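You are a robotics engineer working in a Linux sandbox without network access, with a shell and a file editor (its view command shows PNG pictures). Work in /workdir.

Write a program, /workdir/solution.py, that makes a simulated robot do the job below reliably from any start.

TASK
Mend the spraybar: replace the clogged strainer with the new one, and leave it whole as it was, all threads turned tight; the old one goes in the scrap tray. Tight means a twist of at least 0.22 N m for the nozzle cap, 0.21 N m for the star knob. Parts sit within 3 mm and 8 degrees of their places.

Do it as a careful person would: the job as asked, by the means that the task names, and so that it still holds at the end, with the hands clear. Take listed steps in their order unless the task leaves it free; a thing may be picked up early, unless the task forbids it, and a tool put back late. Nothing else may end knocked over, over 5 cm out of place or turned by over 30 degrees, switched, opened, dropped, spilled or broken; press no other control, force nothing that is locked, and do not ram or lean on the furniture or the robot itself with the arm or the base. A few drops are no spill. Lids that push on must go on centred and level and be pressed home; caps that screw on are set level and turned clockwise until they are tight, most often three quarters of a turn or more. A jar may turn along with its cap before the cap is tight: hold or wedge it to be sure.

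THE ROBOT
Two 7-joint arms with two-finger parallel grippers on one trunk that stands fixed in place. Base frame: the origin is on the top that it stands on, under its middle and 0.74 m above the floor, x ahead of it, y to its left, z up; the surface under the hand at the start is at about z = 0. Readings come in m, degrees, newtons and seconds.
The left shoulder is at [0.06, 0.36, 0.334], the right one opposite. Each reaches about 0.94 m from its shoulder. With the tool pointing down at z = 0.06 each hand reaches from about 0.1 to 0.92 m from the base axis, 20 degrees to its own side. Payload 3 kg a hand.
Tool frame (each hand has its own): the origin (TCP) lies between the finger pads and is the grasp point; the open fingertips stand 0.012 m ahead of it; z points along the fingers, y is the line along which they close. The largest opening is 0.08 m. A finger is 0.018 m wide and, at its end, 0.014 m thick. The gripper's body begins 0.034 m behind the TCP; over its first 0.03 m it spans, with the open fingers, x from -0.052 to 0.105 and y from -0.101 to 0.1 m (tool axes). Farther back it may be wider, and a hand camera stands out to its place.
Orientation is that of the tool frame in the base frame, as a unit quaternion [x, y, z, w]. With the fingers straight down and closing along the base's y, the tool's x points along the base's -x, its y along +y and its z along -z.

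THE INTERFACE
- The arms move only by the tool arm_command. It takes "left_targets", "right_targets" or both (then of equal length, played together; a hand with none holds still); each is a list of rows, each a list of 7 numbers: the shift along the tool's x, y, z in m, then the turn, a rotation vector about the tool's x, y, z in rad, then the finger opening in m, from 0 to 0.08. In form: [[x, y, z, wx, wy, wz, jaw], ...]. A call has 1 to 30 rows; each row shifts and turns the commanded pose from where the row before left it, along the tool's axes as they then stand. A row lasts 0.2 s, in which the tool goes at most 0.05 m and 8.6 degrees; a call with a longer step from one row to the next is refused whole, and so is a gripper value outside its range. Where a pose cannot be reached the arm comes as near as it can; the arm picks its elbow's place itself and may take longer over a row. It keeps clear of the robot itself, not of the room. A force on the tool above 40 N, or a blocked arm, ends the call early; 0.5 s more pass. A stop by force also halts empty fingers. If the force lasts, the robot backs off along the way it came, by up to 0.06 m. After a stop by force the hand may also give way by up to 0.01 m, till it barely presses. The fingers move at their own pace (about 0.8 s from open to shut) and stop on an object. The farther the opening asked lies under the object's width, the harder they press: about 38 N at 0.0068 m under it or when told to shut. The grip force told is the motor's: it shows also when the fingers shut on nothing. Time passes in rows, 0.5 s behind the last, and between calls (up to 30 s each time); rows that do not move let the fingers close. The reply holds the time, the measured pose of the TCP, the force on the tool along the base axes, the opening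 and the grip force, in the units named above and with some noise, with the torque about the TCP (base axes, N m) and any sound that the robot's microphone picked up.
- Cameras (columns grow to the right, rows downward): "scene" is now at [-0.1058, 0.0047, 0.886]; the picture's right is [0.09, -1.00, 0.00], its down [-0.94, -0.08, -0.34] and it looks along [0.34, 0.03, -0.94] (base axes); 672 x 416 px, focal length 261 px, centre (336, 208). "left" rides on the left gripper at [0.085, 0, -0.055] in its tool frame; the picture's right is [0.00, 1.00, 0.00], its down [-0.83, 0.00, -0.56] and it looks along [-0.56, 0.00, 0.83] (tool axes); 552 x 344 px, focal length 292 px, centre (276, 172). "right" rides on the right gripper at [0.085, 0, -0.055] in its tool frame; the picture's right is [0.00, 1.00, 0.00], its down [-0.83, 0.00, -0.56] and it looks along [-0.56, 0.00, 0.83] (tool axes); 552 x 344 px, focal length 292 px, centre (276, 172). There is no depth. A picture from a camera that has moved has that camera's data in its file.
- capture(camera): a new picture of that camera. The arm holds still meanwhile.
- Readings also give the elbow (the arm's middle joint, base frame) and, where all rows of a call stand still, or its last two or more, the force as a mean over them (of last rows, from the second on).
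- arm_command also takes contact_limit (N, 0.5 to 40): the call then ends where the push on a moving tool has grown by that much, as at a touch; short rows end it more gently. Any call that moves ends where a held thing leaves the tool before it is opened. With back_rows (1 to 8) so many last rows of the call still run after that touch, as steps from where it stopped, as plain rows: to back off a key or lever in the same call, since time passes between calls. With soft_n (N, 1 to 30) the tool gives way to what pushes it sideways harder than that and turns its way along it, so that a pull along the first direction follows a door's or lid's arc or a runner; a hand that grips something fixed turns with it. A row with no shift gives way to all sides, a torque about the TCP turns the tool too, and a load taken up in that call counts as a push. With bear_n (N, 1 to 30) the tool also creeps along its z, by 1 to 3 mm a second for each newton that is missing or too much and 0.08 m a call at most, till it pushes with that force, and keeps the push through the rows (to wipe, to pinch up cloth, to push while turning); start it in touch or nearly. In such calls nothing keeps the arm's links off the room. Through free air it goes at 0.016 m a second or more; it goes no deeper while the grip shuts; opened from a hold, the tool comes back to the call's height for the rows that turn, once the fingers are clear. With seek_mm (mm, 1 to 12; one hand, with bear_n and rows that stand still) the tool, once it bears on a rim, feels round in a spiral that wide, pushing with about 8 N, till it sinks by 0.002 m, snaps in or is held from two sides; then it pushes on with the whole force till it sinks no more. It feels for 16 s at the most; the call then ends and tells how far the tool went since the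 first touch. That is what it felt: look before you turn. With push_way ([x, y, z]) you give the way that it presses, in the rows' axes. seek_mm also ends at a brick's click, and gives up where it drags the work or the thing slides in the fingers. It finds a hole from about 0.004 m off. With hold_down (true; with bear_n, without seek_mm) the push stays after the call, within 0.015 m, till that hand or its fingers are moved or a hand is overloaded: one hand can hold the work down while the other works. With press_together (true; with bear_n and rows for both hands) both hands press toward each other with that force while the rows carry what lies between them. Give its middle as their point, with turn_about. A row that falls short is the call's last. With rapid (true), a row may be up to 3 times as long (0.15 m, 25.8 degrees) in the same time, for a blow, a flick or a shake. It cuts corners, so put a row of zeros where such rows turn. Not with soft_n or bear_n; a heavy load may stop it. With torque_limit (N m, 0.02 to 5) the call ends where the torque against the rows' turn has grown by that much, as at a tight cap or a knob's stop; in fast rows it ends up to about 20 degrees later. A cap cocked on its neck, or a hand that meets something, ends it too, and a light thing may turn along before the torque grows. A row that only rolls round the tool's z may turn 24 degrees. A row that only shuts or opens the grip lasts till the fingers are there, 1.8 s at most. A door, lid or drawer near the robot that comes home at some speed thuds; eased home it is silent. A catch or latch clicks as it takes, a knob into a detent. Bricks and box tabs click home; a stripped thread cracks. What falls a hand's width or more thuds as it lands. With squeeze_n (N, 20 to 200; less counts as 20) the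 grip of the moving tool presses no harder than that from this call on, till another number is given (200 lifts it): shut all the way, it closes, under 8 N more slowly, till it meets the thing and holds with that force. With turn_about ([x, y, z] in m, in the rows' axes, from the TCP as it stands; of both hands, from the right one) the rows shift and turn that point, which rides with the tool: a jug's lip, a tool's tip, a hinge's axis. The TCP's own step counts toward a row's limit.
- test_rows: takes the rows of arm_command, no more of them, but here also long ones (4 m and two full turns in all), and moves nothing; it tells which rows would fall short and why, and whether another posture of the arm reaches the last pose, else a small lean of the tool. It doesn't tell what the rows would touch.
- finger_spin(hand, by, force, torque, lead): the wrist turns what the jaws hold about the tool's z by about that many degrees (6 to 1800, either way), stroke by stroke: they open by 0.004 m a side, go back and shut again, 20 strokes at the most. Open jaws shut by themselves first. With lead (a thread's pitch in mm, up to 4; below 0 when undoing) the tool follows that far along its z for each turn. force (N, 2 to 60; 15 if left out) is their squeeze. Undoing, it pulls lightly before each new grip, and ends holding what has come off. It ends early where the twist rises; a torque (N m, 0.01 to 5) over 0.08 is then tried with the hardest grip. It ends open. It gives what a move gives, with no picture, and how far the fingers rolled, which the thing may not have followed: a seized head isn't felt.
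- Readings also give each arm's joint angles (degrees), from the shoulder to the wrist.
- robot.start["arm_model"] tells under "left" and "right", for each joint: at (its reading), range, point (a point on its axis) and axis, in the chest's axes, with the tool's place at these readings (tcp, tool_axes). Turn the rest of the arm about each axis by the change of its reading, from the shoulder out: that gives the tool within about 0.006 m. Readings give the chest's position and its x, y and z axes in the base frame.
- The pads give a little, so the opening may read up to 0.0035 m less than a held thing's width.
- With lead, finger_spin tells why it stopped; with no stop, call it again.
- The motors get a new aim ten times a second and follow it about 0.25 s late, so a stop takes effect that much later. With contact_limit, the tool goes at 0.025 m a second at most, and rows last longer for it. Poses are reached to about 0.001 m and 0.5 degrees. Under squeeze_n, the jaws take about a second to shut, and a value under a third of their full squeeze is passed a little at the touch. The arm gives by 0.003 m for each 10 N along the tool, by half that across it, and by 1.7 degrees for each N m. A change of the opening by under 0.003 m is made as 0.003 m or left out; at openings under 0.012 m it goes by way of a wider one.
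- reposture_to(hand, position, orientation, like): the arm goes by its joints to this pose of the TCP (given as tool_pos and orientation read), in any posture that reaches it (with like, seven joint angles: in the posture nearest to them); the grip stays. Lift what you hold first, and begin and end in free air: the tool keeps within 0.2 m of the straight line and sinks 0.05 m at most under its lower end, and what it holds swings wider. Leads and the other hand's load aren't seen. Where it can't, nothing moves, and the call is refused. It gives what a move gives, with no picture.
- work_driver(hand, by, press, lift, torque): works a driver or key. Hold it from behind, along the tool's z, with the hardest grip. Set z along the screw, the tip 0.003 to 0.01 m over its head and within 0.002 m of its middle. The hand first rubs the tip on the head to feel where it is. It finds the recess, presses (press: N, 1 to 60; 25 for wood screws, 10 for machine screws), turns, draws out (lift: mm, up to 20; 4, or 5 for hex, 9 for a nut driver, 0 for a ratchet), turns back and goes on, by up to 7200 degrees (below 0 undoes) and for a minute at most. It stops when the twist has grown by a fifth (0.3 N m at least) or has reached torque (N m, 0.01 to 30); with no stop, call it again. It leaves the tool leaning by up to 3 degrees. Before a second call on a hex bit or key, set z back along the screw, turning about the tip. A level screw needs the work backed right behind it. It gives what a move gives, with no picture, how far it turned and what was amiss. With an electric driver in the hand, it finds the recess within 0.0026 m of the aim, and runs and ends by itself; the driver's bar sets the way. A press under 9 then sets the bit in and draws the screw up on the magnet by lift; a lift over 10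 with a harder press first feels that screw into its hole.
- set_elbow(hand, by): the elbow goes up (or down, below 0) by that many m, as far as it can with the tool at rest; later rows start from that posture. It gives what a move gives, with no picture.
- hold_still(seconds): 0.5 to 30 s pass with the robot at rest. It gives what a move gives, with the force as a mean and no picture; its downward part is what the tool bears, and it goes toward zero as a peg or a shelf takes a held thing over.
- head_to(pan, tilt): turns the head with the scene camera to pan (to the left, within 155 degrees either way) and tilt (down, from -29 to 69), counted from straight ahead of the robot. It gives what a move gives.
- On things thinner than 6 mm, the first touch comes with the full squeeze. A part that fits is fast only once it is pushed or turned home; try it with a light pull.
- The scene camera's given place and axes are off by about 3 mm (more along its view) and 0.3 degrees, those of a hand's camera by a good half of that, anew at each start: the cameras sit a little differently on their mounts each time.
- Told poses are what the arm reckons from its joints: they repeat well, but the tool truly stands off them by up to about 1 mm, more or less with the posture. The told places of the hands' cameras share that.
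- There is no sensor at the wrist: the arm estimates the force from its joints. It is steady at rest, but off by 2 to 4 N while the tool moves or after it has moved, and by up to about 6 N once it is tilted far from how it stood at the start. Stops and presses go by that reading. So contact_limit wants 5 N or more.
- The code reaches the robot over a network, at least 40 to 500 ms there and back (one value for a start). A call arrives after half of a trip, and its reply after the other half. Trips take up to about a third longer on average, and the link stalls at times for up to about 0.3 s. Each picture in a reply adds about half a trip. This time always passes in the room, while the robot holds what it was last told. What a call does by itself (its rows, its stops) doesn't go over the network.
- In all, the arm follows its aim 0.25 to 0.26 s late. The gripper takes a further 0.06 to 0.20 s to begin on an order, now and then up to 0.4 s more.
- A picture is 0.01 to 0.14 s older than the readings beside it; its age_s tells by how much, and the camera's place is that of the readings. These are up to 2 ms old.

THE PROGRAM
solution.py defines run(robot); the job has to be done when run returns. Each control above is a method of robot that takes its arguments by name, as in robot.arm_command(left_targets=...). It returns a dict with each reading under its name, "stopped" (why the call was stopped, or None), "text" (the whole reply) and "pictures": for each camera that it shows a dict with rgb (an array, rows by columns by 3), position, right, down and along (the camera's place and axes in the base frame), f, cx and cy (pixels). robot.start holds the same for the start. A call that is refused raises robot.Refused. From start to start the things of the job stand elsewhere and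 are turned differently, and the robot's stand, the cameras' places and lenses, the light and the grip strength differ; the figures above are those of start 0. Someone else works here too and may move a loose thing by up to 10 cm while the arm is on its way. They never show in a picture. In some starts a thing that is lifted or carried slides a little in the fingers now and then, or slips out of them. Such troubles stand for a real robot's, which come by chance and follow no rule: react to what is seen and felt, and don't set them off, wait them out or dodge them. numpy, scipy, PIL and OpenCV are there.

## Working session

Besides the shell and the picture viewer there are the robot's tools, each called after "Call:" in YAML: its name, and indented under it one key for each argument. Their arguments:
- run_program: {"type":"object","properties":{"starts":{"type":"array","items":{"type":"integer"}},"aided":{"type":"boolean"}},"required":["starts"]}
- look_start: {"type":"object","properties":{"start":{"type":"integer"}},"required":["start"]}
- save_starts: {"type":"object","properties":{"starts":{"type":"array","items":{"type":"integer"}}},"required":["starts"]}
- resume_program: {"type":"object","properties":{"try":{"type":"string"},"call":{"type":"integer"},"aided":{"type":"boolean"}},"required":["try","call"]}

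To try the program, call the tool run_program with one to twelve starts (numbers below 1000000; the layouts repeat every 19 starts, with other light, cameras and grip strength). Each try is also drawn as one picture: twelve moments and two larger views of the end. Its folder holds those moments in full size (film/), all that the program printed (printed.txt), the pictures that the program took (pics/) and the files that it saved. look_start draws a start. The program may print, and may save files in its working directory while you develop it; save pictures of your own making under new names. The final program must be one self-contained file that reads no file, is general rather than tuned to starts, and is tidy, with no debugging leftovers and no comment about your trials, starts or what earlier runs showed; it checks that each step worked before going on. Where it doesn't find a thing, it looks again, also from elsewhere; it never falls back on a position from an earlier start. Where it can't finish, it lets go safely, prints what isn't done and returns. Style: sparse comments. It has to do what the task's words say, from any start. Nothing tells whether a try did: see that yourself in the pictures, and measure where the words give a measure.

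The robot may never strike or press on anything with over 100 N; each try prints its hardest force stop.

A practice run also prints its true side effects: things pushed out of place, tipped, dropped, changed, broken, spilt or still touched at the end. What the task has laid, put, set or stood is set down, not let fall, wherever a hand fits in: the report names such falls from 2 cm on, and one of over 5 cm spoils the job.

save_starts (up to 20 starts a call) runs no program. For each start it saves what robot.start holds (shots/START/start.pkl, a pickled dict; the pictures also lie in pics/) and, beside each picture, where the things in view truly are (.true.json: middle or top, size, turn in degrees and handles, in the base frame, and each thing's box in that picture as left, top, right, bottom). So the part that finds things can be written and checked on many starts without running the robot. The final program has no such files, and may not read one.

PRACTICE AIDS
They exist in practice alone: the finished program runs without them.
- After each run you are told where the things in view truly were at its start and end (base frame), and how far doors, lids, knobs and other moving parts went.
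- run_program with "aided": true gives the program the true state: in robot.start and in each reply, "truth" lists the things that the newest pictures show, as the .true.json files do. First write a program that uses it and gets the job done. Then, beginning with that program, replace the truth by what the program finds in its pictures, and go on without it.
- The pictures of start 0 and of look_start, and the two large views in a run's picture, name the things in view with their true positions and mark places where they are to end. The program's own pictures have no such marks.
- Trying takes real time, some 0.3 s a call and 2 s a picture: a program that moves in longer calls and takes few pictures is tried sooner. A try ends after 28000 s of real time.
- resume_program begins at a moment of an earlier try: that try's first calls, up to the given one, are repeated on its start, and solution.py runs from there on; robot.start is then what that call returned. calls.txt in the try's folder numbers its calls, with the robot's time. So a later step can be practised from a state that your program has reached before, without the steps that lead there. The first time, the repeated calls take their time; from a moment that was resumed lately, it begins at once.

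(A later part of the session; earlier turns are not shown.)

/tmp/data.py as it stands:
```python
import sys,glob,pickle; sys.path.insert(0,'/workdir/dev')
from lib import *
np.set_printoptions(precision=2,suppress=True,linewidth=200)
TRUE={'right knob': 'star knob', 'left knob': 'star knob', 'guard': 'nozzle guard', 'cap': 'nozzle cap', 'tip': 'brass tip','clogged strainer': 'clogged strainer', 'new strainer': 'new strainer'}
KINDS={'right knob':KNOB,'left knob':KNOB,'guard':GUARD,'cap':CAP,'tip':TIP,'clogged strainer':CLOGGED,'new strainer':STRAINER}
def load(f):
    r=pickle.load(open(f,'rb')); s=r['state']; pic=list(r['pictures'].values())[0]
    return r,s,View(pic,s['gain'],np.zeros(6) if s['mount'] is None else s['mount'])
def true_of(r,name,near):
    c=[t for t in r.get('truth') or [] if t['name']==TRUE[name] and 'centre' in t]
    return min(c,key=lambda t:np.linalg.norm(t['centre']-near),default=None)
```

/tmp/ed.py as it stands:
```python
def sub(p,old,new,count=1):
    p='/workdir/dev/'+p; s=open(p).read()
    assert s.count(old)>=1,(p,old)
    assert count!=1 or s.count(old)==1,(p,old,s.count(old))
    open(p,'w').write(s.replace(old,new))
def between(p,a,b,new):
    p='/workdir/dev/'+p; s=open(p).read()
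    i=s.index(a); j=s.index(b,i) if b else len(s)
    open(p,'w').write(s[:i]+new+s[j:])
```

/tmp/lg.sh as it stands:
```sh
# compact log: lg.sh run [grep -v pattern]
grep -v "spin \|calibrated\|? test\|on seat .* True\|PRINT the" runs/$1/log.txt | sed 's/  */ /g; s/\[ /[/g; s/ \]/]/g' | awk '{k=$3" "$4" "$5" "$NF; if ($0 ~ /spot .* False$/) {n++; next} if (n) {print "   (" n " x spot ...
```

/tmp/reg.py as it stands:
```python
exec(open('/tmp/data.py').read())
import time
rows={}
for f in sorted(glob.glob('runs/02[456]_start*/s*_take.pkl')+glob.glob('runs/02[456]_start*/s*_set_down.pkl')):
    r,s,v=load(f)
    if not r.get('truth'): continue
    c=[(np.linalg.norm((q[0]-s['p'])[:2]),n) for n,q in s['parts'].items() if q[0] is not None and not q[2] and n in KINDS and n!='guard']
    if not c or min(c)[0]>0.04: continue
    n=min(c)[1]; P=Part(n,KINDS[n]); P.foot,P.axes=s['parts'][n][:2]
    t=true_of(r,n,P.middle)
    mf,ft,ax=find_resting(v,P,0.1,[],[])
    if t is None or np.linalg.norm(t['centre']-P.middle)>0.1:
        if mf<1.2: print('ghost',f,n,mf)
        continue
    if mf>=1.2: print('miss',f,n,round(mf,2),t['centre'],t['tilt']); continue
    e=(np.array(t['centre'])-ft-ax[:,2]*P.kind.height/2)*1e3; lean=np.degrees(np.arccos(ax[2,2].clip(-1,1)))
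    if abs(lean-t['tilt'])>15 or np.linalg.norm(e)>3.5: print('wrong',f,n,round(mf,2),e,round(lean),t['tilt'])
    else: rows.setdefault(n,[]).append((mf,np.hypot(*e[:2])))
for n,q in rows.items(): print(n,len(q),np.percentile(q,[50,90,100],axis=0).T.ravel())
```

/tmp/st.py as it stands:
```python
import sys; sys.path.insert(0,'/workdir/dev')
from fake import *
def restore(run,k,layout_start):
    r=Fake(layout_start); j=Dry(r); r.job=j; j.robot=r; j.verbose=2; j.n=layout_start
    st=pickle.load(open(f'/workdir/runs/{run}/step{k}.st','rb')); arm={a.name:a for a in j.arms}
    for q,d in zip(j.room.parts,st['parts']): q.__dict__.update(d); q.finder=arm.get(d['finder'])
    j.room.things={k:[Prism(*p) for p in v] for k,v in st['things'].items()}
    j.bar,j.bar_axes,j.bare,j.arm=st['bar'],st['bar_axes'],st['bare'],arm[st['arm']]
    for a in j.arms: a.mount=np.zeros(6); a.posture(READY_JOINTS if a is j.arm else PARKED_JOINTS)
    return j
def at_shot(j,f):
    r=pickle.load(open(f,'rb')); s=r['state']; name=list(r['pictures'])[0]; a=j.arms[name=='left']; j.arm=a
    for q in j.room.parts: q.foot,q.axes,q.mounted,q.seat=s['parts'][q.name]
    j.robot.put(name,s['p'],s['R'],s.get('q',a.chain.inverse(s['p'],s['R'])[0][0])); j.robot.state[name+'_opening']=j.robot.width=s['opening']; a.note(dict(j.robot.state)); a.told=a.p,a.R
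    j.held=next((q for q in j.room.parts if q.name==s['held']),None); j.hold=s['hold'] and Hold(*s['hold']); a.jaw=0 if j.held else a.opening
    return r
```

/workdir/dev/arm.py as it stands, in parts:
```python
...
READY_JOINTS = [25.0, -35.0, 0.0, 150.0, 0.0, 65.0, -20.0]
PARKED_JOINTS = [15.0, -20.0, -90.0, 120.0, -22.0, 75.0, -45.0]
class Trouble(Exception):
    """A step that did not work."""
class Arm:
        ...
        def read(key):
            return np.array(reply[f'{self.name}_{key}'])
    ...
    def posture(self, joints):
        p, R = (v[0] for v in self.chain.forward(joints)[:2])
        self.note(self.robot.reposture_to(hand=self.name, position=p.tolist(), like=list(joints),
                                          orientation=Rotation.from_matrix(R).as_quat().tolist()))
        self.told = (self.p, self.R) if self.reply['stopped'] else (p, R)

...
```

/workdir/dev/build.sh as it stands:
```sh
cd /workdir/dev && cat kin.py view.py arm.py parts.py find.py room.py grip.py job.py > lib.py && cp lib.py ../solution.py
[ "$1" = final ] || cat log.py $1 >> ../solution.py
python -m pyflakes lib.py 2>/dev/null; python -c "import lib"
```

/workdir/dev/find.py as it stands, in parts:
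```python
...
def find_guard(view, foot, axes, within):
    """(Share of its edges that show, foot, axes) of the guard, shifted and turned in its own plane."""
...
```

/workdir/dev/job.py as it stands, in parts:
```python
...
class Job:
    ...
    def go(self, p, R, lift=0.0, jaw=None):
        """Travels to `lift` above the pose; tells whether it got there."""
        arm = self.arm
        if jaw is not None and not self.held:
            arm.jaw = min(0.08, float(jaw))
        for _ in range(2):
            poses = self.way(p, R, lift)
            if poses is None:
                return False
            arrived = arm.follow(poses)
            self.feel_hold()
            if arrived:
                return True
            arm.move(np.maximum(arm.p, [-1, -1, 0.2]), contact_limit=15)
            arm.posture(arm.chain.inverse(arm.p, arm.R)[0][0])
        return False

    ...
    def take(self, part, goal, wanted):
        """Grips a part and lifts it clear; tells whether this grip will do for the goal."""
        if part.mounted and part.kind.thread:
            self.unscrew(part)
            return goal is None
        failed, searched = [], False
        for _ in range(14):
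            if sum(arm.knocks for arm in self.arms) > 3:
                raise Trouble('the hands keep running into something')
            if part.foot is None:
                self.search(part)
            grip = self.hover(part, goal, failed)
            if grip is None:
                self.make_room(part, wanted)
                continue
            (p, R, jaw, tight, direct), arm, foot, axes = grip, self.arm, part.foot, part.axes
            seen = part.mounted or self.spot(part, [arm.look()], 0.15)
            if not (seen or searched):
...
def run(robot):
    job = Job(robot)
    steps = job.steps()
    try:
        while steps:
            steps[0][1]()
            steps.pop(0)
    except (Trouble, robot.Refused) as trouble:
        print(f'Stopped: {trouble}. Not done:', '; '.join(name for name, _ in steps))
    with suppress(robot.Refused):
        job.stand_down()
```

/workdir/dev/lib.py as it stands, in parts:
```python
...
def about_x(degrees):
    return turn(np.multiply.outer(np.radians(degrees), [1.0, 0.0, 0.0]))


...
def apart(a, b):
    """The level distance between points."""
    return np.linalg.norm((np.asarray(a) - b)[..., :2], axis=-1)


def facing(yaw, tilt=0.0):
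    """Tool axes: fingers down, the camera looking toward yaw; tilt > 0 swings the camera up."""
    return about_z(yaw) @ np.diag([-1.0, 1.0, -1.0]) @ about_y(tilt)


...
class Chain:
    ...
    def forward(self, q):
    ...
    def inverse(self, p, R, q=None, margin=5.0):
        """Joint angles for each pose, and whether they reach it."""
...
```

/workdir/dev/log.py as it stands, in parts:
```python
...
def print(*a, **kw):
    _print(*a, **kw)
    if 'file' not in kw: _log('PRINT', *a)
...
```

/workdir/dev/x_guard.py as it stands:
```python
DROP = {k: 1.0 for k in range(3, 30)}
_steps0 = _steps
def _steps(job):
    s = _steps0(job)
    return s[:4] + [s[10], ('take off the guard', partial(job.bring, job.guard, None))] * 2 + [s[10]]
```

```bash
cd /workdir; export OMP_NUM_THREADS=1; python - <<'E'
exec(open('/tmp/ed.py').read())
sub('job.py','''            if sum(arm.knocks for arm in self.arms) > 3:
                raise Trouble('the hands keep running into something')
''','')
sub('job.py','''            arm.posture(arm.chain.inverse(arm.p, arm.R)[0][0])
''','''            if arm.knocks > 3:
                raise Trouble(f'the {arm.name} hand keeps running into something')
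            arm.posture(arm.chain.inverse(arm.p, arm.R)[0][0])
''')
sub('job.py',"    with suppress(robot.Refused):\n","    with suppress(Trouble, robot.Refused):\n")
E
sh dev/build.sh x_guard.py; python /tmp/reg.py
```

```text
wrong runs/024_start0/s229_set_down.pkl clogged strainer -0.0 [ 3.85 -0.74  4.  ] 0 0
wrong runs/024_start18/s231_set_down.pkl clogged strainer 0.01 [-1.38 -3.59  4.  ] 0 0
miss runs/025_start12/s092_take.pkl right knob inf [0.242, -0.214, 0.015] 90
miss runs/025_start12/s115_take.pkl right knob inf [0.242, -0.214, 0.015] 90
miss runs/025_start12/s127_take.pkl right knob inf [0.251, -0.212, 0.016] 90
miss runs/025_start12/s147_take.pkl right knob 1.27 [0.251, -0.212, 0.016] 90
miss runs/025_start12/s159_take.pkl right knob inf [0.261, -0.213, 0.016] 90
miss runs/025_start12/s178_take.pkl right knob inf [0.261, -0.213, 0.016] 90
miss runs/025_start12/s190_take.pkl right knob 1.74 [0.272, -0.214, 0.015] 90
wrong runs/026_start100/s260_set_down.pkl clogged strainer -0.08 [2.53 3.16 4.  ] 0 0
miss runs/026_start100/s463_take.pkl left knob 1.29 [0.352, 0.367, 0.009] 0
wrong runs/026_start101/s238_set_down.pkl clogged strainer 0.21 [-2.44 -1.58  4.  ] 0 0
wrong runs/026_start104/s245_set_down.pkl clogged strainer -0.18 [-1.13  1.92  4.  ] 0 0
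wrong runs/026_start105/s247_set_down.pkl clogged strainer -0.14 [-0.53  2.77  4.  ] 0 0
wrong runs/026_start106/s245_set_down.pkl clogged strainer -0.07 [-1.13  1.7   4.  ] 0 0
wrong runs/026_start108/s242_set_down.pkl clogged strainer 0.01 [3.49 1.36 4.  ] 0 0
wrong runs/026_start109/s237_set_down.pkl clogged strainer 0.1 [4.23 1.2  4.  ] 0 0
wrong runs/026_start110/s246_set_down.pkl clogged strainer 0.12 [-2.64 -2.07  4.  ] 0 0
wrong runs/026_start111/s264_set_down.pkl clogged strainer -0.02 [ 3.58 -2.6   4.  ] 0 0
wrong runs/026_start112/s252_set_down.pkl clogged strainer 0.05 [-3.12 -2.01  4.  ] 0 0
wrong runs/026_start97/s247_set_down.pkl clogged strainer 0.02 [-2.89 -1.79  4.  ] 0 0
wrong runs/026_start98/s249_set_down.pkl clogged strainer -0.11 [1.55 1.35 4.  ] 0 0
right knob 31 [-0.14  0.19  0.86  0.9   1.44  1.94]
left knob 36 [-0.01  0.17  0.2   0.68  1.34  1.63]
cap 32 [-0.01  0.1   0.3   0.7   1.48  1.95]
tip 44 [-0.01  0.21  0.66  0.73  1.53  1.87]
new strainer 27 [0.07 0.28 0.44 0.71 1.62 2.02]
clogged strainer 2 [0.26 0.35 0.37 0.82 1.07 1.14]
```

Call:
run_program:
  starts: [1,3,4,7,9,12,14,17]
  aided: true

```text
start 1: the program ran to its end; ended at 580 s after 160 calls; force stops 0; side effects: none; picture: runs/034_start1/film.png
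truly, at the start (base frame, m): brass tip middle [0.31, 0.235, 0.09], turned -90.0 degrees; new strainer middle [0.236, 0.432, 0.017], turned -127.0 degrees; brass tip middle [0.31, 0.145, 0.09], turned -90.0 degrees; brass tip middle [0.31, 0.055, 0.09], turned -90.0 degrees; brass tip middle [0.31, -0.035, 0.09], turned -90.0 degrees; nozzle guard middle [0.31, 0.1, 0.089], turned -90.0 degrees; star knob middle [0.31, 0.288, 0.105], turned -90.0 degrees; star knob middle [0.31, -0.088, 0.105], turned -90.0 degrees; scrap tray top [0.31, -0.235, 0.004], turned -90.0 degrees; leaflet middle [0.523, 0.137, 0.133], turned -101.0 degrees; strainer block middle [0.3, 0.39, 0.015], turned -90.0 degrees; scrap tray middle [0.31, -0.235, 0.014], turned -90.0 degrees
truly, at the end (base frame, m): brass tip middle [0.31, 0.235, 0.09], turned -90.0 degrees; new strainer middle [0.236, 0.432, 0.017], turned -127.0 degrees; brass tip middle [0.31, 0.145, 0.09], turned -90.0 degrees; brass tip middle [0.31, 0.055, 0.09], turned -90.0 degrees; brass tip middle [0.31, -0.035, 0.09], turned -90.0 degrees; nozzle guard middle [0.179, -0.192, 0.026], turned -52.0 degrees; nozzle cap middle [0.31, 0.235, 0.075], turned -90.0 degrees; nozzle cap middle [0.31, 0.145, 0.075], turned -90.0 degrees; nozzle cap middle [0.31, 0.055, 0.075], turned -90.0 degrees; nozzle cap middle [0.31, -0.035, 0.075], turned -90.0 degrees; star knob middle [0.18, 0.18, 0.009], turned 59.0 degrees; star knob middle [0.177, -0.081, 0.009], turned -55.0 degrees; scrap tray top [0.31, -0.235, 0.004], turned -90.0 degrees; leaflet middle [0.523, 0.137, 0.133], turned -101.0 degrees; strainer block middle [0.3, 0.39, 0.015], turned -90.0 degrees
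the guard slipped out
Stopped: the guard lies upside down. Not done: take off the guard; fit the guard; take off the guard; fit the guard; take off the guard; fit the guard

start 3: the program ran to its end; ended at 1277 s after 473 calls; force stops 0; side effects: wj guard was dropped, not set down; picture: runs/034_start3/film.png
truly, at the start (base frame, m): brass tip middle [0.21, 0.185, 0.09], turned -90.0 degrees; new strainer middle [0.108, 0.195, 0.017], turned 68.0 degrees; brass tip middle [0.21, 0.095, 0.09], turned -90.0 degrees; brass tip middle [0.21, 0.005, 0.09], turned -90.0 degrees; brass tip middle [0.21, -0.085, 0.09], turned -90.0 degrees; nozzle guard middle [0.21, 0.05, 0.089], turned -90.0 degrees; star knob middle [0.21, 0.238, 0.105], turned -90.0 degrees; star knob middle [0.21, -0.138, 0.105], turned -90.0 degrees; scrap tray top [0.21, -0.285, 0.004], turned -90.0 degrees; penetrating oil can middle [0.64, -0.5, 0.099], turned -96.0 degrees; thread tape box middle [0.64, 0.57, 0.045], turned -86.0 degrees; leaflet middle [0.503, -0.023, 0.133], turned -90.0 degrees; strainer block middle [0.2, 0.34, 0.015], turned -90.0 degrees
truly, at the end (base frame, m): brass tip middle [0.21, 0.185, 0.09], turned -90.0 degrees; new strainer middle [0.108, 0.195, 0.017], turned 68.0 degrees; brass tip middle [0.21, 0.095, 0.09], turned -90.0 degrees; brass tip middle [0.21, 0.005, 0.09], turned -90.0 degrees; brass tip middle [0.21, -0.085, 0.09], turned -90.0 degrees; nozzle guard middle [0.209, 0.14, 0.096], turned -90.0 degrees; nozzle cap middle [0.21, 0.005, 0.075], turned -90.0 degrees; nozzle cap middle [0.21, -0.085, 0.075], turned -90.0 degrees; star knob middle [0.339, 0.261, 0.009], turned 41.0 degrees; star knob middle [0.341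, -0.161, 0.009], turned 60.0 degrees; scrap tray top [0.21, -0.285, 0.004], turned -90.0 degrees; leaflet middle [0.566, -0.014, 0.133], turned -82.0 degrees; scrap tray middle [0.21, -0.285, 0.014], turned -90.0 degrees
the guard slipped out
the guard slipped out
the guard slipped out
the guard slipped out
the guard slipped out
the guard slipped out
Stopped: the guard does not go home. Not done: fit the guard

start 4: the program ran to its end; ended at 997 s after 417 calls; force stops 0; side effects: none; picture: runs/034_start4/film.png
truly, at the start (base frame, m): new strainer middle [0.21, 0.078, 0.017], turned 91.0 degrees; brass tip middle [0.31, 0.145, 0.09], turned -90.0 degrees; brass tip middle [0.31, 0.055, 0.09], turned -90.0 degrees; brass tip middle [0.31, -0.035, 0.09], turned -90.0 degrees; nozzle guard middle [0.31, 0.1, 0.089], turned -90.0 degrees; star knob middle [0.31, 0.288, 0.105], turned -90.0 degrees; star knob middle [0.31, -0.088, 0.105], turned -90.0 degrees; scrap tray top [0.31, -0.235, 0.004], turned -90.0 degrees; leaflet middle [0.635, 0.126, 0.133], turned -71.0 degrees; strainer block middle [0.3, 0.39, 0.015], turned -90.0 degrees; scrap tray middle [0.31, -0.235, 0.014], turned -90.0 degrees
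truly, at the end (base frame, m): brass tip middle [0.31, 0.235, 0.09], turned -90.0 degrees; new strainer middle [0.21, 0.078, 0.017], turned 91.0 degrees; brass tip middle [0.31, 0.145, 0.09], turned -90.0 degrees; brass tip middle [0.31, 0.055, 0.09], turned -90.0 degrees; brass tip middle [0.31, -0.035, 0.09], turned -90.0 degrees; nozzle guard middle [0.378, 0.063, 0.007], turned -91.0 degrees; nozzle cap middle [0.31, 0.235, 0.075], turned -90.0 degrees; nozzle cap middle [0.31, 0.145, 0.075], turned -90.0 degrees; nozzle cap middle [0.31, 0.055, 0.075], turned -90.0 degrees; nozzle cap middle [0.31, -0.035, 0.075], turned -91.0 degrees; star knob middle [0.2, 0.2, 0.009], turned 61.0 degrees; star knob middle [0.447, -0.092, 0.009], turned -102.0 degrees; scrap tray top [0.307, -0.235, 0.004], turned -89.0 degrees; scrap tray middle [0.307, -0.235, 0.014], turned -89.0 degrees
the guard slipped out
the guard slipped out
the guard slipped out
the guard slipped out
the guard slipped out
the guard slipped out
the guard slipped out
Stopped: the guard lies upside down. Not done: fit the guard

start 7: the program ran to its end; ended at 1085 s after 318 calls; force stops 0; side effects: none; picture: runs/034_start7/film.png
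truly, at the start (base frame, m): brass tip middle [0.26, 0.235, 0.09], turned -90.0 degrees; new strainer middle [0.333, 0.275, 0.017], turned -50.0 degrees; brass tip middle [0.26, 0.145, 0.09], turned -90.0 degrees; brass tip middle [0.26, 0.055, 0.09], turned -90.0 degrees; brass tip middle [0.26, -0.035, 0.09], turned -90.0 degrees; nozzle guard middle [0.26, 0.1, 0.089], turned -90.0 degrees; nozzle cap middle [0.26, 0.235, 0.075], turned -90.0 degrees; nozzle cap middle [0.26, 0.145, 0.075], turned -90.0 degrees; nozzle cap middle [0.26, 0.055, 0.075], turned -90.0 degrees; nozzle cap middle [0.26, -0.035, 0.075], turned -90.0 degrees; star knob middle [0.26, 0.288, 0.105], turned -90.0 degrees; star knob middle [0.26, -0.088, 0.105], turned -90.0 degrees; leaflet middle [0.583, 0.174, 0.133], turned -102.0 degrees
truly, at the end (base frame, m): brass tip middle [0.26, 0.235, 0.09], turned -90.0 degrees; new strainer middle [0.333, 0.275, 0.017], turned -50.0 degrees; brass tip middle [0.26, 0.145, 0.09], turned -90.0 degrees; brass tip middle [0.26, -0.035, 0.09], turned -90.0 degrees; nozzle guard middle [0.317, -0.042, 0.06], turned -48.0 degrees; nozzle cap middle [0.26, 0.235, 0.075], turned -90.0 degrees; nozzle cap middle [0.26, 0.145, 0.075], turned -90.0 degrees; nozzle cap middle [0.26, -0.035, 0.075], turned -90.0 degrees; star knob middle [0.38, 0.16, 0.009], turned -50.0 degrees; star knob middle [0.4, -0.1, 0.009], turned 161.0 degrees; scrap tray top [0.26, -0.235, 0.004], turned -90.0 degrees; leaflet middle [0.583, 0.174, 0.133], turned -102.0 degrees; strainer block middle [0.25, 0.39, 0.015], turned -90.0 degrees
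the guard slipped out
Stopped: the guard was not found. Not done: take off the guard; fit the guard; take off the guard; fit the guard; take off the guard; fit the guard

start 9: the program ran to its end; ended at 589 s after 152 calls; force stops 0; side effects: none; picture: runs/034_start9/film.png
truly, at the start (base frame, m): brass tip middle [0.26, 0.235, 0.09], turned -90.0 degrees; brass tip middle [0.26, 0.145, 0.09], turned -90.0 degrees; brass tip middle [0.26, 0.055, 0.09], turned -90.0 degrees; brass tip middle [0.26, -0.035, 0.09], turned -90.0 degrees; nozzle guard middle [0.26, 0.1, 0.089], turned -90.0 degrees; nozzle cap middle [0.26, 0.235, 0.075], turned -90.0 degrees; nozzle cap middle [0.26, 0.145, 0.075], turned -90.0 degrees; nozzle cap middle [0.26, 0.055, 0.075], turned -90.0 degrees; nozzle cap middle [0.26, -0.035, 0.075], turned -90.0 degrees; star knob middle [0.26, 0.288, 0.105], turned -90.0 degrees; star knob middle [0.26, -0.088, 0.105], turned -90.0 degrees; leaflet middle [0.566, 0.099, 0.133], turned -107.0 degrees; strainer block middle [0.25, 0.39, 0.015], turned -90.0 degrees; penetrating oil can middle [0.69, -0.45, 0.099], turned -96.0 degrees
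truly, at the end (base frame, m): brass tip middle [0.26, 0.235, 0.09], turned -90.0 degrees; new strainer middle [0.317, 0.233, 0.017], turned 122.0 degrees; brass tip middle [0.26, 0.145, 0.09], turned -90.0 degrees; brass tip middle [0.26, 0.055, 0.09], turned -90.0 degrees; brass tip middle [0.26, -0.035, 0.09], turned -90.0 degrees; nozzle guard middle [0.4, -0.079, 0.007], turned -64.0 degrees; nozzle cap middle [0.26, 0.235, 0.075], turned -90.0 degrees; nozzle cap middle [0.26, 0.145, 0.075], turned -90.0 degrees; nozzle cap middle [0.26, 0.055, 0.075], turned -90.0 degrees; nozzle cap middle [0.26, -0.035, 0.075], turned -90.0 degrees; star knob middle [0.399, 0.32, 0.009], turned -10.0 degrees; star knob middle [0.139, -0.08, 0.009], turned -52.0 degrees; scrap tray middle [0.26, -0.235, 0.014], turned -90.0 degrees
the guard slipped out
Stopped: the guard lies upside down. Not done: take off the guard; fit the guard; take off the guard; fit the guard; take off the guard; fit the guard

start 12: the program ran to its end; ended at 1395 s after 470 calls; force stops 0; side effects: none; picture: runs/034_start12/film.png
truly, at the start (base frame, m): brass tip middle [0.21, 0.185, 0.09], turned -90.0 degrees; new strainer middle [0.27, 0.108, 0.017], turned 20.0 degrees; brass tip middle [0.21, 0.095, 0.09], turned -90.0 degrees; brass tip middle [0.21, 0.005, 0.09], turned -90.0 degrees; brass tip middle [0.21, -0.085, 0.09], turned -90.0 degrees; nozzle guard middle [0.21, 0.05, 0.089], turned -90.0 degrees; nozzle cap middle [0.21, 0.185, 0.075], turned -90.0 degrees; nozzle cap middle [0.21, 0.095, 0.075], turned -90.0 degrees; nozzle cap middle [0.21, 0.005, 0.075], turned -90.0 degrees; nozzle cap middle [0.21, -0.085, 0.075], turned -90.0 degrees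; star knob middle [0.21, 0.238, 0.105], turned -90.0 degrees; star knob middle [0.21, -0.138, 0.105], turned -90.0 degrees; scrap tray top [0.21, -0.285, 0.004], turned -90.0 degrees; penetrating oil can middle [0.64, -0.5, 0.099], turned -96.0 degrees; leaflet middle [0.487, -0.018, 0.133], turned -75.0 degrees; scrap tray middle [0.21, -0.285, 0.014], turned -90.0 degrees
truly, at the end (base frame, m): brass tip middle [0.21, 0.185, 0.09], turned -90.0 degrees; new strainer middle [0.238, 0.133, 0.009], turned -169.0 degrees; brass tip middle [0.21, 0.095, 0.09], turned -90.0 degrees; brass tip middle [0.21, 0.005, 0.09], turned -90.0 degrees; brass tip middle [0.21, -0.085, 0.09], turned -90.0 degrees; nozzle guard middle [0.21, 0.049, 0.089], turned -90.0 degrees; nozzle cap middle [0.21, 0.185, 0.075], turned -90.0 degrees; nozzle cap middle [0.21, 0.095, 0.075], turned -90.0 degrees; nozzle cap middle [0.21, 0.005, 0.075], turned -90.0 degrees; nozzle cap middle [0.21, -0.085, 0.075], turned -90.0 degrees; star knob middle [0.341, 0.261, 0.009], turned 100.0 degrees; star knob middle [0.257, -0.165, 0.009], turned 26.0 degrees; scrap tray top [0.21, -0.285, 0.004], turned -90.0 degrees; leaflet middle [0.51, -0.012, 0.133], turned -74.0 degrees; scrap tray middle [0.21, -0.285, 0.014], turned -90.0 degrees
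the guard slipped out
the guard slipped out
the guard slipped out
the guard slipped out
the guard slipped out
the guard slipped out
the guard slipped out
the guard slipped out

start 14: the program ran to its end; ended at 726 s after 220 calls; force stops 0; side effects: none; picture: runs/034_start14/film.png
truly, at the start (base frame, m): brass tip middle [0.21, 0.135, 0.09], turned -90.0 degrees; new strainer middle [0.108, 0.258, 0.017], turned -23.0 degrees; brass tip middle [0.21, 0.045, 0.09], turned -90.0 degrees; brass tip middle [0.21, -0.045, 0.09], turned -90.0 degrees; brass tip middle [0.21, -0.135, 0.09], turned -90.0 degrees; nozzle guard middle [0.21, 0.0, 0.089], turned -90.0 degrees; star knob middle [0.21, 0.188, 0.105], turned -90.0 degrees; star knob middle [0.21, -0.188, 0.105], turned -90.0 degrees; scrap tray top [0.21, -0.335, 0.004], turned -90.0 degrees; penetrating oil can middle [0.64, -0.55, 0.099], turned -96.0 degrees; leaflet middle [0.525, 0.039, 0.133], turned -102.0 degrees; scrap tray middle [0.21, -0.335, 0.014], turned -90.0 degrees
truly, at the end (base frame, m): brass tip middle [0.21, 0.135, 0.09], turned -90.0 degrees; new strainer middle [0.108, 0.258, 0.017], turned -23.0 degrees; brass tip middle [0.21, 0.045, 0.09], turned -90.0 degrees; brass tip middle [0.21, -0.045, 0.09], turned -90.0 degrees; brass tip middle [0.21, -0.135, 0.09], turned -90.0 degrees; nozzle guard middle [0.445, 0.154, 0.007], turned -104.0 degrees; nozzle cap middle [0.21, 0.135, 0.075], turned -90.0 degrees; nozzle cap middle [0.21, 0.045, 0.075], turned -90.0 degrees; nozzle cap middle [0.21, -0.045, 0.075], turned -90.0 degrees; nozzle cap middle [0.21, -0.135, 0.075], turned -92.0 degrees; star knob middle [0.34, 0.2, 0.009], turned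 29.0 degrees; star knob middle [0.34, -0.221, 0.009], turned -40.0 degrees; scrap tray top [0.21, -0.335, 0.004], turned -90.0 degrees; leaflet middle [0.548, 0.037, 0.133], turned -104.0 degrees; strainer block middle [0.2, 0.29, 0.015], turned -90.0 degrees
the guard slipped out
the guard slipped out
Stopped: the guard lies upside down. Not done: take off the guard; fit the guard; take off the guard; fit the guard; take off the guard; fit the guard

start 17: the program ran to its end; ended at 567 s after 149 calls; force stops 0; side effects: none; picture: runs/034_start17/film.png
truly, at the start (base frame, m): new strainer middle [0.362, 0.009, 0.017], turned -93.0 degrees; brass tip middle [0.31, 0.095, 0.09], turned -90.0 degrees; brass tip middle [0.31, 0.005, 0.09], turned -90.0 degrees; brass tip middle [0.31, -0.085, 0.09], turned -90.0 degrees; nozzle guard middle [0.31, 0.05, 0.089], turned -90.0 degrees; star knob middle [0.31, 0.238, 0.105], turned -90.0 degrees; star knob middle [0.31, -0.138, 0.105], turned -90.0 degrees; scrap tray top [0.31, -0.285, 0.004], turned -90.0 degrees; leaflet middle [0.544, -0.046, 0.133], turned -80.0 degrees; scrap tray middle [0.31, -0.285, 0.014], turned -90.0 degrees; penetrating oil can middle [0.74, -0.5, 0.099], turned -96.0 degrees; strainer block middle [0.3, 0.34, 0.015], turned -90.0 degrees
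truly, at the end (base frame, m): brass tip middle [0.31, 0.185, 0.09], turned -90.0 degrees; new strainer middle [0.344, -0.012, 0.009], turned -139.0 degrees; brass tip middle [0.31, 0.095, 0.09], turned -90.0 degrees; brass tip middle [0.31, 0.005, 0.09], turned -90.0 degrees; brass tip middle [0.31, -0.085, 0.09], turned -90.0 degrees; nozzle guard middle [0.398, -0.057, 0.007], turned -86.0 degrees; nozzle cap middle [0.31, 0.185, 0.075], turned -90.0 degrees; nozzle cap middle [0.31, 0.095, 0.075], turned -90.0 degrees; nozzle cap middle [0.31, 0.005, 0.075], turned -90.0 degrees; nozzle cap middle [0.31, -0.085, 0.075], turned -90.0 degrees; star knob middle [0.44, 0.261, 0.009], turned 31.0 degrees; star knob middle [0.18, -0.14, 0.009], turned -69.0 degrees; scrap tray top [0.309, -0.285, 0.004], turned -90.0 degrees; leaflet middle [0.545, -0.046, 0.133], turned -80.0 degrees; scrap tray middle [0.309, -0.285, 0.014], turned -90.0 degrees
the guard slipped out
Stopped: the guard lies upside down. Not done: take off the guard; fit the guard; take off the guard; fit the guard; take off the guard; fit the guard
```

```bash
cd /workdir; for r in runs/034*; do echo "== $r"; grep -a "DROPPED\|gauge\|spot_guard\|DRAG\|hover guard None\|TIGHT\|on seat\|!.*limit\|SEAT\|lowered guard" $r/log.txt | sed 's/  */ /g; s/\[ /[/g; s/ \]/]/g' | grep -av "on seat guard False" | cut -c1-135 | head -26; done
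```

```text
== runs/034_start1
[142 528] DROPPED guard [0.2955 -0.1309 0.138]
[157 562] gauge 3 [0.178 -0.192 0.] -> 0.90 [0.178 -0.191 0.036] [-0.083 0.087 -0.993] err [-0.2 -1.1 -2.6] lean 173/172
== runs/034_start12
[139 736] DROPPED guard [0.4314 -0.3629 0.1413]
[149 760] gauge 3 [0.39 -0.367 0.] -> 0.92 [0.39 -0.367 -0.001] [-0.002 -0.035 0.999] err [-1.8 0.5 0.9] lean 2/0
[149 760] spot_guard True [0.39 -0.367 -0.] yaw 97.4 err [-2. 0.5 0.] lean 0/0
[163 790] DROPPED guard [0.4009 -0.2922 0.1119]
[173 812] gauge 3 [0.404 -0.287 0.] -> 0.91 [0.402 -0.287 -0.001] [0.002 -0.017 1.] err [-0.9 0.1 0.9] lean 1/0
[173 812] spot_guard True [0.402 -0.287 -0.] yaw 95.7 err [-1.1 0.1 0.] lean 0/0
[196 862] on seat guard True dz -0.2 err [-0.1 -0.8 0.2] lean 0/0
[211 875] DROPPED guard [0.3622 -0.0819 0.1651]
[221 896] gauge 3 [0.335 -0.092 0.] -> 0.94 [0.335 -0.092 0.] [0. -0.017 1.] err [-0.9 -0.5 -0.] lean 1/0
[221 896] spot_guard True [0.335 -0.092 0.] yaw 101.8 err [-1. -0.5 0.] lean 0/0
[221 896] hover guard None
[235 944] gauge 3 [0.335 -0.094 0.] -> 0.92 [0.335 -0.093 -0.001] [-0.004 -0.017 1.] err [-0.9 -0.9 0.6] lean 1/0
[235 944] spot_guard True [0.335 -0.093 -0.] yaw 102.1 err [-1. -0.9 0.] lean 0/0
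[235 944] DRAG guard True
[235 944] hover guard None
[250 999] gauge 3 [0.355 -0.138 0.] -> 0.93 [0.356 -0.137 -0.] [-0.002 -0.052 0.999] err [-1.5 0.5 0.3] lean 3/0
[250 999] spot_guard True [0.356 -0.137 -0.] yaw 101.7 err [-1.8 0.4 0.] lean 0/0
[250 999] DRAG guard True
[253 1019] hover guard ('r [0.387 -0.284 0.055] yaw 102 tilt 0 roll 0', 'jaw 0.057', 'TIGHT', 'relay')
[266 1028] DROPPED guard [0.4359 -0.3949 0.0582]
[276 1048] gauge 3 [0.397 -0.22 0.] -> 0.93 [0.397 -0.219 0.] [0.004 -0.035 0.999] err [-1.7 0.5 -0.] lean 2/0
[276 1048] spot_guard True [0.397 -0.219 0.] yaw 101.7 err [-1.9 0.4 0.] lean 0/0
[278 1064] hover guard ('r [0.413 -0.298 0.051] yaw 102 tilt -0 roll -0', 'jaw 0.057', 'TIGHT', 'relay')
[301 1093] gauge 3 [0.412 -0.309 0.] -> 0.94 [0.397 -0.22 0.] [0.004 -0.017 1.] err [-1.1 -0.5 -0.] lean 1/0
[301 1093] spot_guard True [0.397 -0.22 0.] yaw 99.5 err [-1.2 -0.6 0.] lean 0/0
[303 1109] hover guard ('r [0.411 -0.3 0.051] yaw 99 tilt -0 roll -0', 'jaw 0.057', 'TIGHT', 'relay')
== runs/034_start14
[139 538] DROPPED guard [0.3434 -0.1881 0.135]
[150 564] gauge 3 [0.523 -0.301 0.] -> 0.18 [0.527 -0.289 0.068] [-0.312 0.198 -0.929] err [-179.5 96.7 -11.9] lean 158/128
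[150 564] spot_guard False
[159 591] gauge 3 [0.422 -0.242 0.] -> 0.50 [0.353 -0.184 0.034] [0.128 -0.372 0.92] err [-2.2 -5.7 9.9] lean 23/128
[159 591] spot_guard True [0.353 -0.184 0.034] yaw 143.4 err [-2.2 -5.7 9.9] lean 23/128
[167 624] hover guard ('l [0.327 -0.172 0.088] yaw 141 tilt -7 roll -22', 'jaw 0.057', 'TIGHT', '')
[177 641] hover guard ('l [0.33 -0.174 0.086] yaw -40 tilt 7 roll 22', 'jaw 0.057', 'TIGHT', '')
[187 654] gauge 3 [0.302 -0.173 0.] -> 0.43 [0.347 -0.2 0.039] [0.146 0.539 0.83] err [1.1 2.4 4.6] lean 34/53
[187 654] spot_guard True [0.347 -0.2 0.039] yaw 141.8 err [1.1 2.4 4.6] lean 34/53
[189 673] hover guard ('l [0.308 -0.157 0.096] yaw -33 tilt 9 roll -33', 'jaw 0.057', 'TIGHT', '')
[217 710] gauge 3 [0.448 0.164 0.] -> 0.90 [0.444 0.155 0.016] [0.002 0.035 -0.999] err [0.7 -0.5 -2.2] lean 178/180
== runs/034_start17
[136 529] DROPPED guard [0.3108 -0.0506 0.1388]
[146 549] gauge 3 [0.399 -0.066 0.] -> 0.93 [0.399 -0.058 0.016] [-0.002 0.017 -1.] err [-0.7 1.1 -1.6] lean 179/180
== runs/034_start3
[142 690] DROPPED guard [0.43 -0.1631 0.2475]
[152 715] gauge 3 [0.412 -0.166 0.] -> 0.92 [0.412 -0.166 0.001] [0.004 0. 1.] err [0.1 0.2 -0.6] lean 0/0
[152 715] spot_guard True [0.412 -0.166 0.] yaw 95.0 err [0.1 0.2 0.] lean 0/0
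[155 738] hover guard ('r [0.424 -0.306 0.052] yaw 95 tilt -0 roll 0', 'jaw 0.057', 'TIGHT', 'relay')
[169 747] DROPPED guard [0.4611 -0.4427 0.1921]
[180 774] gauge 3 [0.465 -0.403 0.] -> 0.93 [0.457 -0.313 0.002] [0.002 0. 1.] err [0.5 -0.7 -1.6] lean 0/0
[180 774] spot_guard True [0.457 -0.313 0.] yaw 95.4 err [0.5 -0.7 0.] lean 0/0
[204 829] on seat guard True dz 0.4 err [-0.2 -0.6 -0.4] lean 0/0
[218 842] DROPPED guard [0.44 -0.1868 0.2475]
[228 865] gauge 3 [0.408 -0.277 0.] -> 0.92 [0.405 -0.187 0.002] [-0.002 -0.017 1.] err [0.1 -0.8 -1.6] lean 1/0
[228 865] spot_guard True [0.405 -0.187 0.] yaw 92.2 err [-0. -0.7 0.] lean 0/0
[231 888] hover guard ('r [0.408 -0.273 0.051] yaw -88 tilt 0 roll 0', 'jaw 0.057', 'TIGHT', 'relay')
[245 900] DROPPED guard [0.4249 -0.3206 0.1553]
[255 922] gauge 3 [0.41 -0.235 0.] -> 0.93 [0.41 -0.234 0.001] [0. 0. 1.] err [-0.5 -0.1 -1.3] lean 0/0
[255 922] spot_guard True [0.41 -0.234 0.] yaw 100.2 err [-0.5 -0.1 0.] lean 0/0
[258 948] hover guard ('r [0.419 -0.288 0.05] yaw -80 tilt -0 roll 0', 'jaw 0.057', 'TIGHT', 'relay')
[306 1022] on seat guard True dz 1.0 err [-0.2 -0.6 -1.] lean 0/0
[320 1035] DROPPED guard [0.46 -0.4092 0.231]
[330 1058] gauge 3 [0.458 -0.51 0.] -> 0.93 [0.458 -0.42 0.001] [0. -0.017 1.] err [0.2 0. -1.3] lean 1/0
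[330 1058] spot_guard True [0.458 -0.42 0.] yaw 89.9 err [0.1 0. 0.] lean 0/0
[344 1090] DROPPED guard [0.4657 -0.3083 0.2302]
[355 1115] gauge 3 [0.463 -0.475 0.] -> 0.62 [0.458 -0.387 0.001] [0.004 0. 1.] err [-4. 90.6 -1.3] lean 0/0
[355 1115] spot_guard True [0.458 -0.387 0.] yaw 93.0 err [-4. 90.5 0.] lean 0/0
[376 1167] lowered guard short by 2.4
[379 1169] on seat guard True dz 5.2 err [-0.2 89.4 1.8] lean 0/4
[382 1172] on seat guard True dz 5.2 err [-0.2 89.4 1.8] lean 0/4
== runs/034_start4
[137 536] DROPPED guard [0.4052 0.0167 0.1044]
[147 556] gauge 3 [0.397 0.012 0.] -> 0.94 [0.397 0.011 0.002] [0.006 0. 1.] err [-0.9 1.4 -1.6] lean 0/0
[147 556] spot_guard True [0.397 0.011 0.] yaw 90.5 err [-0.9 1.3 0.] lean 0/0
[149 575] hover guard ('r [0.397 0.01 0.055] yaw 91 tilt 0 roll 0', 'jaw 0.057', 'TIGHT', 'relay')
[168 586] DROPPED guard [0.4449 -0.0467 0.0635]
[178 608] gauge 3 [0.45 -0.134 0.] -> 0.93 [0.447 -0.048 0.009] [-0.028 0. 1.] err [-1. 1.9 -2.1] lean 2/2
[178 608] spot_guard True [0.447 -0.048 0.009] yaw 91.6 err [-1. 1.9 -2.1] lean 2/2
[201 651] on seat guard True dz 1.4 err [-1. 1.6 -1.4] lean 0/0
[220 663] DROPPED guard [0.4646 -0.0646 0.0494]
[230 684] gauge 3 [0.464 -0.065 0.] -> 0.94 [0.464 -0.066 0.002] [0.006 -0.017 1.] err [-0.6 1.9 -1.6] lean 1/0
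[230 684] spot_guard True [0.464 -0.066 0.] yaw 87.5 err [-0.8 1.9 -0.] lean 0/0
[232 701] hover guard ('r [0.466 -0.036 0.051] yaw 88 tilt -0 roll 0', 'jaw 0.057', 'TIGHT', 'relay')
[251 712] DROPPED guard [0.5135 -0.1301 0.0331]
[261 733] gauge 3 [0.512 -0.159 0.] -> 0.94 [0.513 -0.16 0.002] [0.004 -0.017 1.] err [-0.6 1.2 -1.9] lean 1/0
[261 733] spot_guard True [0.513 -0.16 0.] yaw 88.0 err [-0.7 1.2 0.] lean 0/0
[284 778] on seat guard True dz 1.0 err [-1. 1.6 -1.] lean 0/0
[303 790] DROPPED guard [0.3511 0.0679 0.1371]
[313 810] gauge 3 [0.393 -0.027 0.] -> 0.90 [0.407 0.065 -0.007] [0. -0.174 0.985] lean 10
[313 810] spot_guard True [0.407 0.065 -0.] yaw 83.4 lean 0
[315 829] hover guard ('r [0.409 0.085 0.052] yaw 83 tilt -0 roll -0', 'jaw 0.057', 'TIGHT', 'relay')
[318 833] hover guard ('r [0.407 0.086 0.052] yaw 83 tilt -0 roll -0', 'jaw 0.057', 'TIGHT', 'relay')
[337 844] DROPPED guard [0.5085 -0.1058 0.067]
[347 866] gauge 3 [0.503 -0.136 0.] -> 0.75 [0.51 -0.129 -0.008] [0.004 -0.342 0.94] err [-3.5 2. 8.3] lean 20/180
[347 866] spot_guard True [0.51 -0.129 -0.] yaw 84.6 err [-5.9 2.2 0.] lean 0/180
[369 908] lowered guard short by 22.0
[373 928] SEAT FAILED guard
== runs/034_start7
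[139 545] DROPPED guard [0.3195 -0.0338 0.1361]
[149 565] gauge 3 [0.416 -0.188 0.] -> 0.23 [0.33 -0.099 -0.006] [0.159 0.171 0.972] err [-15. 57.2 58.7] lean 14/94
[149 565] spot_guard False
[163 603] gauge 3 [0.222 -0.245 0.] -> 0.15 [0.248 -0.109 0.113] [0.07 -0.017 0.997] err [69.1 67.3 -60.5] lean 4/94
[163 603] spot_guard False
[172 630] gauge 3 [0.28 -0.318 0.] -> 0.13 [0.249 -0.225 -0.002] [-0.039 0.275 0.961] err [66.4 182.8 55.5] lean 16/94
[172 630] spot_guard False
[181 660] gauge 3 [0.179 0.056 0.] -> 0.25 [0.32 -0.035 0.057] [0.524 -0.045 0.851] err [-4.4 -4. -3.] lean 32/94
[181 660] spot_guard False
[190 686] gauge 3 [0.167 0.041 0.] -> 0.24 [0.323 -0.032 0.067] [0.332 -0.066 0.941] err [-7.3 -7.5 -14.] lean 20/94
[190 686] spot_guard False
[201 722] gauge 3 [0.247 -0.102 0.] -> 0.46 [0.329 -0.002 0.127] [-0.049 -0.104 0.993] err [-11.2 -39.4 -73.9] lean 7/94
[201 722] spot_guard True [0.329 -0.002 0.127] yaw 144.1 err [-11.2 -39.4 -73.9] lean 7/94
[215 758] gauge 3 [0.305 -0.072 0.] -> 0.27 [0.248 0.017 0.123] [0.03 0.342 0.939] err [67. -60.3 -69.9] lean 20/94
[215 758] spot_guard False
[225 790] gauge 3 [0.38 -0.077 0.] -> 0.28 [0.304 -0.055 0.07] [0.151 0.155 0.976] err [11.1 12.9 -17.2] lean 12/94
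[225 790] spot_guard False
[236 828] gauge 3 [0.432 -0.126 0.] -> 0.31 [0.338 -0.043 0.09] [0.185 0.086 -0.979] err [-20.8 -0.7 -23.1] lean 168/94
[236 828] spot_guard False
[246 859] gauge 3 [0.183 0.083 0.] -> 0.35 [0.293 -0.031 0.044] [0.182 -0.384 0.905] err [24.9 -8.8 9.8] lean 25/94
[246 859] spot_guard False
[255 888] gauge 3 [0.16 -0.011 0.] -> 0.35 [0.329 -0.033 0.072] [0.166 -0.034 0.986] err [-13. -8.1 -18.7] lean 10/94
[255 888] spot_guard False
[264 915] gauge 3 [0.181 -0.067 0.] -> 0.33 [0.324 -0.018 0.107] [0.188 -0.017 0.982] err [-7.8 -22.5 -54.3] lean 11/94
[264 915] spot_guard False
[273 942] gauge 3 [0.183 0.088 0.] -> 0.25 [0.228 0.083 0.119] [0.198 0.254 -0.947] err [88.9 -126.8 -52.1] lean 161/94
== runs/034_start9
[139 547] DROPPED guard [0.354 -0.1111 0.1347]
[149 572] gauge 3 [0.403 -0.083 0.] -> 0.89 [0.401 -0.079 0.016] [0.002 0. -1.] err [-0.6 0.4 -1.6] lean 180/180
```

```bash
cd /workdir; export OMP_NUM_THREADS=1; sh /tmp/lg.sh 034_start12 | sed -n '/^\[278 /,/^\[345 /p' | cut -c1-140; cat > /tmp/h1.py <<'E'
exec(open('/tmp/st.py').read())
j=restore('033_start202',9,12)
for a in j.arms:
    s=a.chain.side; print(a.name,'ready',a.chain.forward(READY_JOINTS)[0],'parked',a.chain.forward(PARKED_JOINTS)[0])
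    for x0 in (.34,.42):
      for z0 in (.36,):
        for yaw in (0,180):
            q=None; ok=[]
            for th in np.linspace(0,90,10):
                R=about_x(-s*th)@facing(yaw); q,g=a.chain.inverse(np.array([x0,0,z0]),R,q); ok.append(bool(g[0]))
            print(x0,z0,yaw,all(ok),q[0].round(),'elbow',a.chain.forward(q)[2][0,3].round(2))
E
python /tmp/h1.py
cat > /tmp/g6.py <<'E'
exec(open('/tmp/data.py').read())
out=[]
for f in sorted(glob.glob('runs/03[34]*/s*_take.pkl')+glob.glob('runs/033*/s*_set_down.pkl')):
    r,s,v=load(f); foot,axes,mo,_=s['parts']['guard']; t=true_of(r,'guard',foot)
    if mo or apart(foot,s['p'])>.16 or abs(s['opening']-.066)>.016 or abs(s['R'][:,1]@axes[:,0])>.02 or t is None or t['tilt']>3 or apart(t['centre'],foot)>.01: continue
    out.append([find_guard(v,foot+d*axes[:,0],axes,.012)[0] for d in (0,.04,.09)])
out=np.array(out); print(len(out)); print(np.percentile(out,[0,5,50,95,100],axis=0))
E
python /tmp/g6.py
```

```text
[278 1064] hover guard ('r [0.413 -0.298 0.051] yaw 102 tilt -0 roll -0', 'jaw 0.057', 'TIGHT', 'relay')
[279 1064] spot guard True [0.396 -0.22 0.] err [-1.4 0.5 0.] lean 0/0
[288 1075] hold guard r [0.412 -0.298 0.03] yaw 101 tilt 0 roll -0 op 0.0497 dz -0.1 err [-1. -1.3 -0.2] lean 0/0
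[291 1075] ! go park ['stopped in row 3 (right hand): the held thing left the tool; the commanded pose is now the']
[301 1093] gauge 3 [0.412 -0.309 0.] -> 0.94 [0.397 -0.22 0.] [0.004 -0.017 1.] err [-1.1 -0.5 -0.] lean 1/0
[301 1093] spot_guard True [0.397 -0.22 0.] yaw 99.5 err [-1.2 -0.6 0.] lean 0/0
[301 1093] spot tray True [0.21 -0.284 0.] err [-0.1 -1. -0.] lean 0/0
[303 1109] hover guard ('r [0.411 -0.3 0.051] yaw 99 tilt -0 roll -0', 'jaw 0.057', 'TIGHT', 'relay')
[304 1109] spot guard True [0.397 -0.221 0.] err [-1. -0.3 0.] lean 0/0
[310 1117] hold guard r [0.41 -0.3 0.03] yaw 99 tilt 0 roll -0 op 0.0497 dz 0.3 err [-0.7 -1.2 -0.4] lean 0/0
[314 1123] hold guard r [0.414 -0.56 0.032] yaw 99 tilt -0 roll -0 op 0.0497 dz 0.3 err [-0.5 -0.8 -0.3] lean 0/0
[322 1134] spot guard True [0.4 -0.48 0.] err [-0.7 0.3 -0.1] lean 0/0
[324 1137] hover guard ('r [0.399 -0.48 0.051] yaw 99 tilt -0 roll 0', 'jaw 0.062', '', '')
[325 1137] spot guard True [0.4 -0.481 0.] err [-0.6 0.7 -0.1] lean 0/0
[337 1158] hold guard r [0.21 0.05 0.136] yaw 90 tilt 0 roll -0 op 0.0497 dz 0.5 err [-0.2 0.5 -0.4] lean 0/1
[346 1171] == STEP 7 take off the guard
[348 1173] hover guard ('r [0.21 0.05 0.133] yaw 90 tilt 0 roll -0', 'jaw 0.062', '', '')
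[361 1184] DROPPED guard [0.431 -0.3618 0.14]
[371 1207] gauge 3 [0.414 -0.452 0.] -> 0.93 [0.411 -0.362 -0.] [0.002 -0.035 0.999] err [-1. 0.6 0.3] lean 2/0
[371 1207] spot_guard True [0.411 -0.362 -0.] yaw 92.0 err [-1.2 0.5 0.] lean 0/0
[371 1207] spot tray True [0.212 -0.284 0.] err [-1.9 -1.3 0.] lean 0/0
[371 1207] == STEP 8 fit the guard
[373 1223] hover guard ('r [0.411 -0.361 0.052] yaw 92 tilt -0 roll -0', 'jaw 0.062', '', '')
[374 1223] spot guard True [0.411 -0.361 0.] err [-0.7 0. 0.] lean 0/0
[385 1234] DROPPED guard [0.3221 -0.0404 0.1135]
[395 1256] gauge 3 [0.328 0.059 0.] -> 0.95 [0.329 -0.032 -0.] [-0.002 -0.017 1.] err [-0.5 -0.3 0.3] lean 1/0
[395 1256] spot_guard True [0.329 -0.032 -0.] yaw 90.4 err [-0.6 -0.3 0.] lean 0/0
[397 1274] hover guard ('r [0.33 -0.171 0.051] yaw 91 tilt -0 roll -0', 'jaw 0.057', 'TIGHT', 'relay')
[398 1274] spot guard True [0.329 -0.032 0.] err [-0.5 0. 0.] lean 0/0
[407 1285] hold guard r [0.329 -0.172 0.03] yaw 91 tilt 0 roll -0 op 0.0497 dz -0.5 err [-0.2 -0.6 -4.9] lean 0/2
[413 1296] hold guard r [0.382 -0.642 0.033] yaw 91 tilt 0 roll -0 op 0.0497 dz 2.9 err [-0. 0.4 -4.9] lean 1/3
[422 1308] spot guard True [0.381 -0.5 0.002] err [-0.9 0.9 -1.7] lean 1/0
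[424 1312] hover guard ('r [0.381 -0.5 0.052] yaw 91 tilt -1 roll 0', 'jaw 0.062', '', '')
[425 1312] spot guard True [0.381 -0.502 0.002] err [-0.7 2.6 -1.7] lean 1/0
[433 1322] ! move shift ['stopped in row 2 (right hand): the held thing left the tool; the commanded pose is now the']
[443 1338] gauge 3 [0.382 -0.5 0.] -> 0.92 [0.382 -0.499 -0.001] [-0.004 -0.035 0.999] err [-1.5 0.3 0.6] lean 2/0
[443 1338] spot_guard True [0.382 -0.499 -0.] yaw 90.2 err [-1.8 0.4 0.] lean 0/0
[445 1354] hover guard ('r [0.382 -0.5 0.051] yaw 90 tilt -0 roll -0', 'jaw 0.062', '', '')
[446 1354] spot guard True [0.381 -0.499 0.] err [-1.4 0.3 0.] lean 0/0
[458 1374] hold guard r [0.209 0.052 0.13] yaw 90 tilt 1 roll 0 op 0.0497 dz 0.1 err [-0.2 -1.1 -0.4] lean 1/0
[470 1394] cpu 181 s
right ready [[ 0.384 -0.209  0.346]] parked [[ 0.133 -0.852  0.296]]
0.34 0.36 0 True [ 99. -46. -60. 157. 108.  33. -68.] elbow [ 0.16 -0.54  0.58]
0.34 0.36 180 False [ 119.  -94.  -60.  167.   41.  -19. -204.] elbow [ 0.28 -0.6   0.35]
0.42 0.36 0 True [ 65. -13. -37. 148. 108.  66. -53.] elbow [ 0.1  -0.39  0.66]
0.42 0.36 180 False [ -48.  -41.   60.  154.  129.  104. -204.] elbow [-0.01 -0.18  0.6 ]
left ready [[0.384 0.209 0.346]] parked [[0.133 0.852 0.296]]
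0.34 0.36 0 True [ 99. -46. -60. 157. 108.  33. -68.] elbow [0.16 0.54 0.58]
0.34 0.36 180 False [ 119.  -94.  -60.  167.   41.  -19. -204.] elbow [0.28 0.6  0.35]
0.42 0.36 0 True [ 65. -13. -37. 148. 108.  66. -53.] elbow [0.1  0.39 0.66]
0.42 0.36 180 False [ -48.  -41.   60.  154.  129.  104. -204.] elbow [-0.01  0.18  0.6 ]
43
[[0.62 0.35 0.43]
 [0.69 0.35 0.45]
 [0.78 0.43 0.78]
 [0.81 0.48 0.81]
 [0.81 0.5  0.81]]
```

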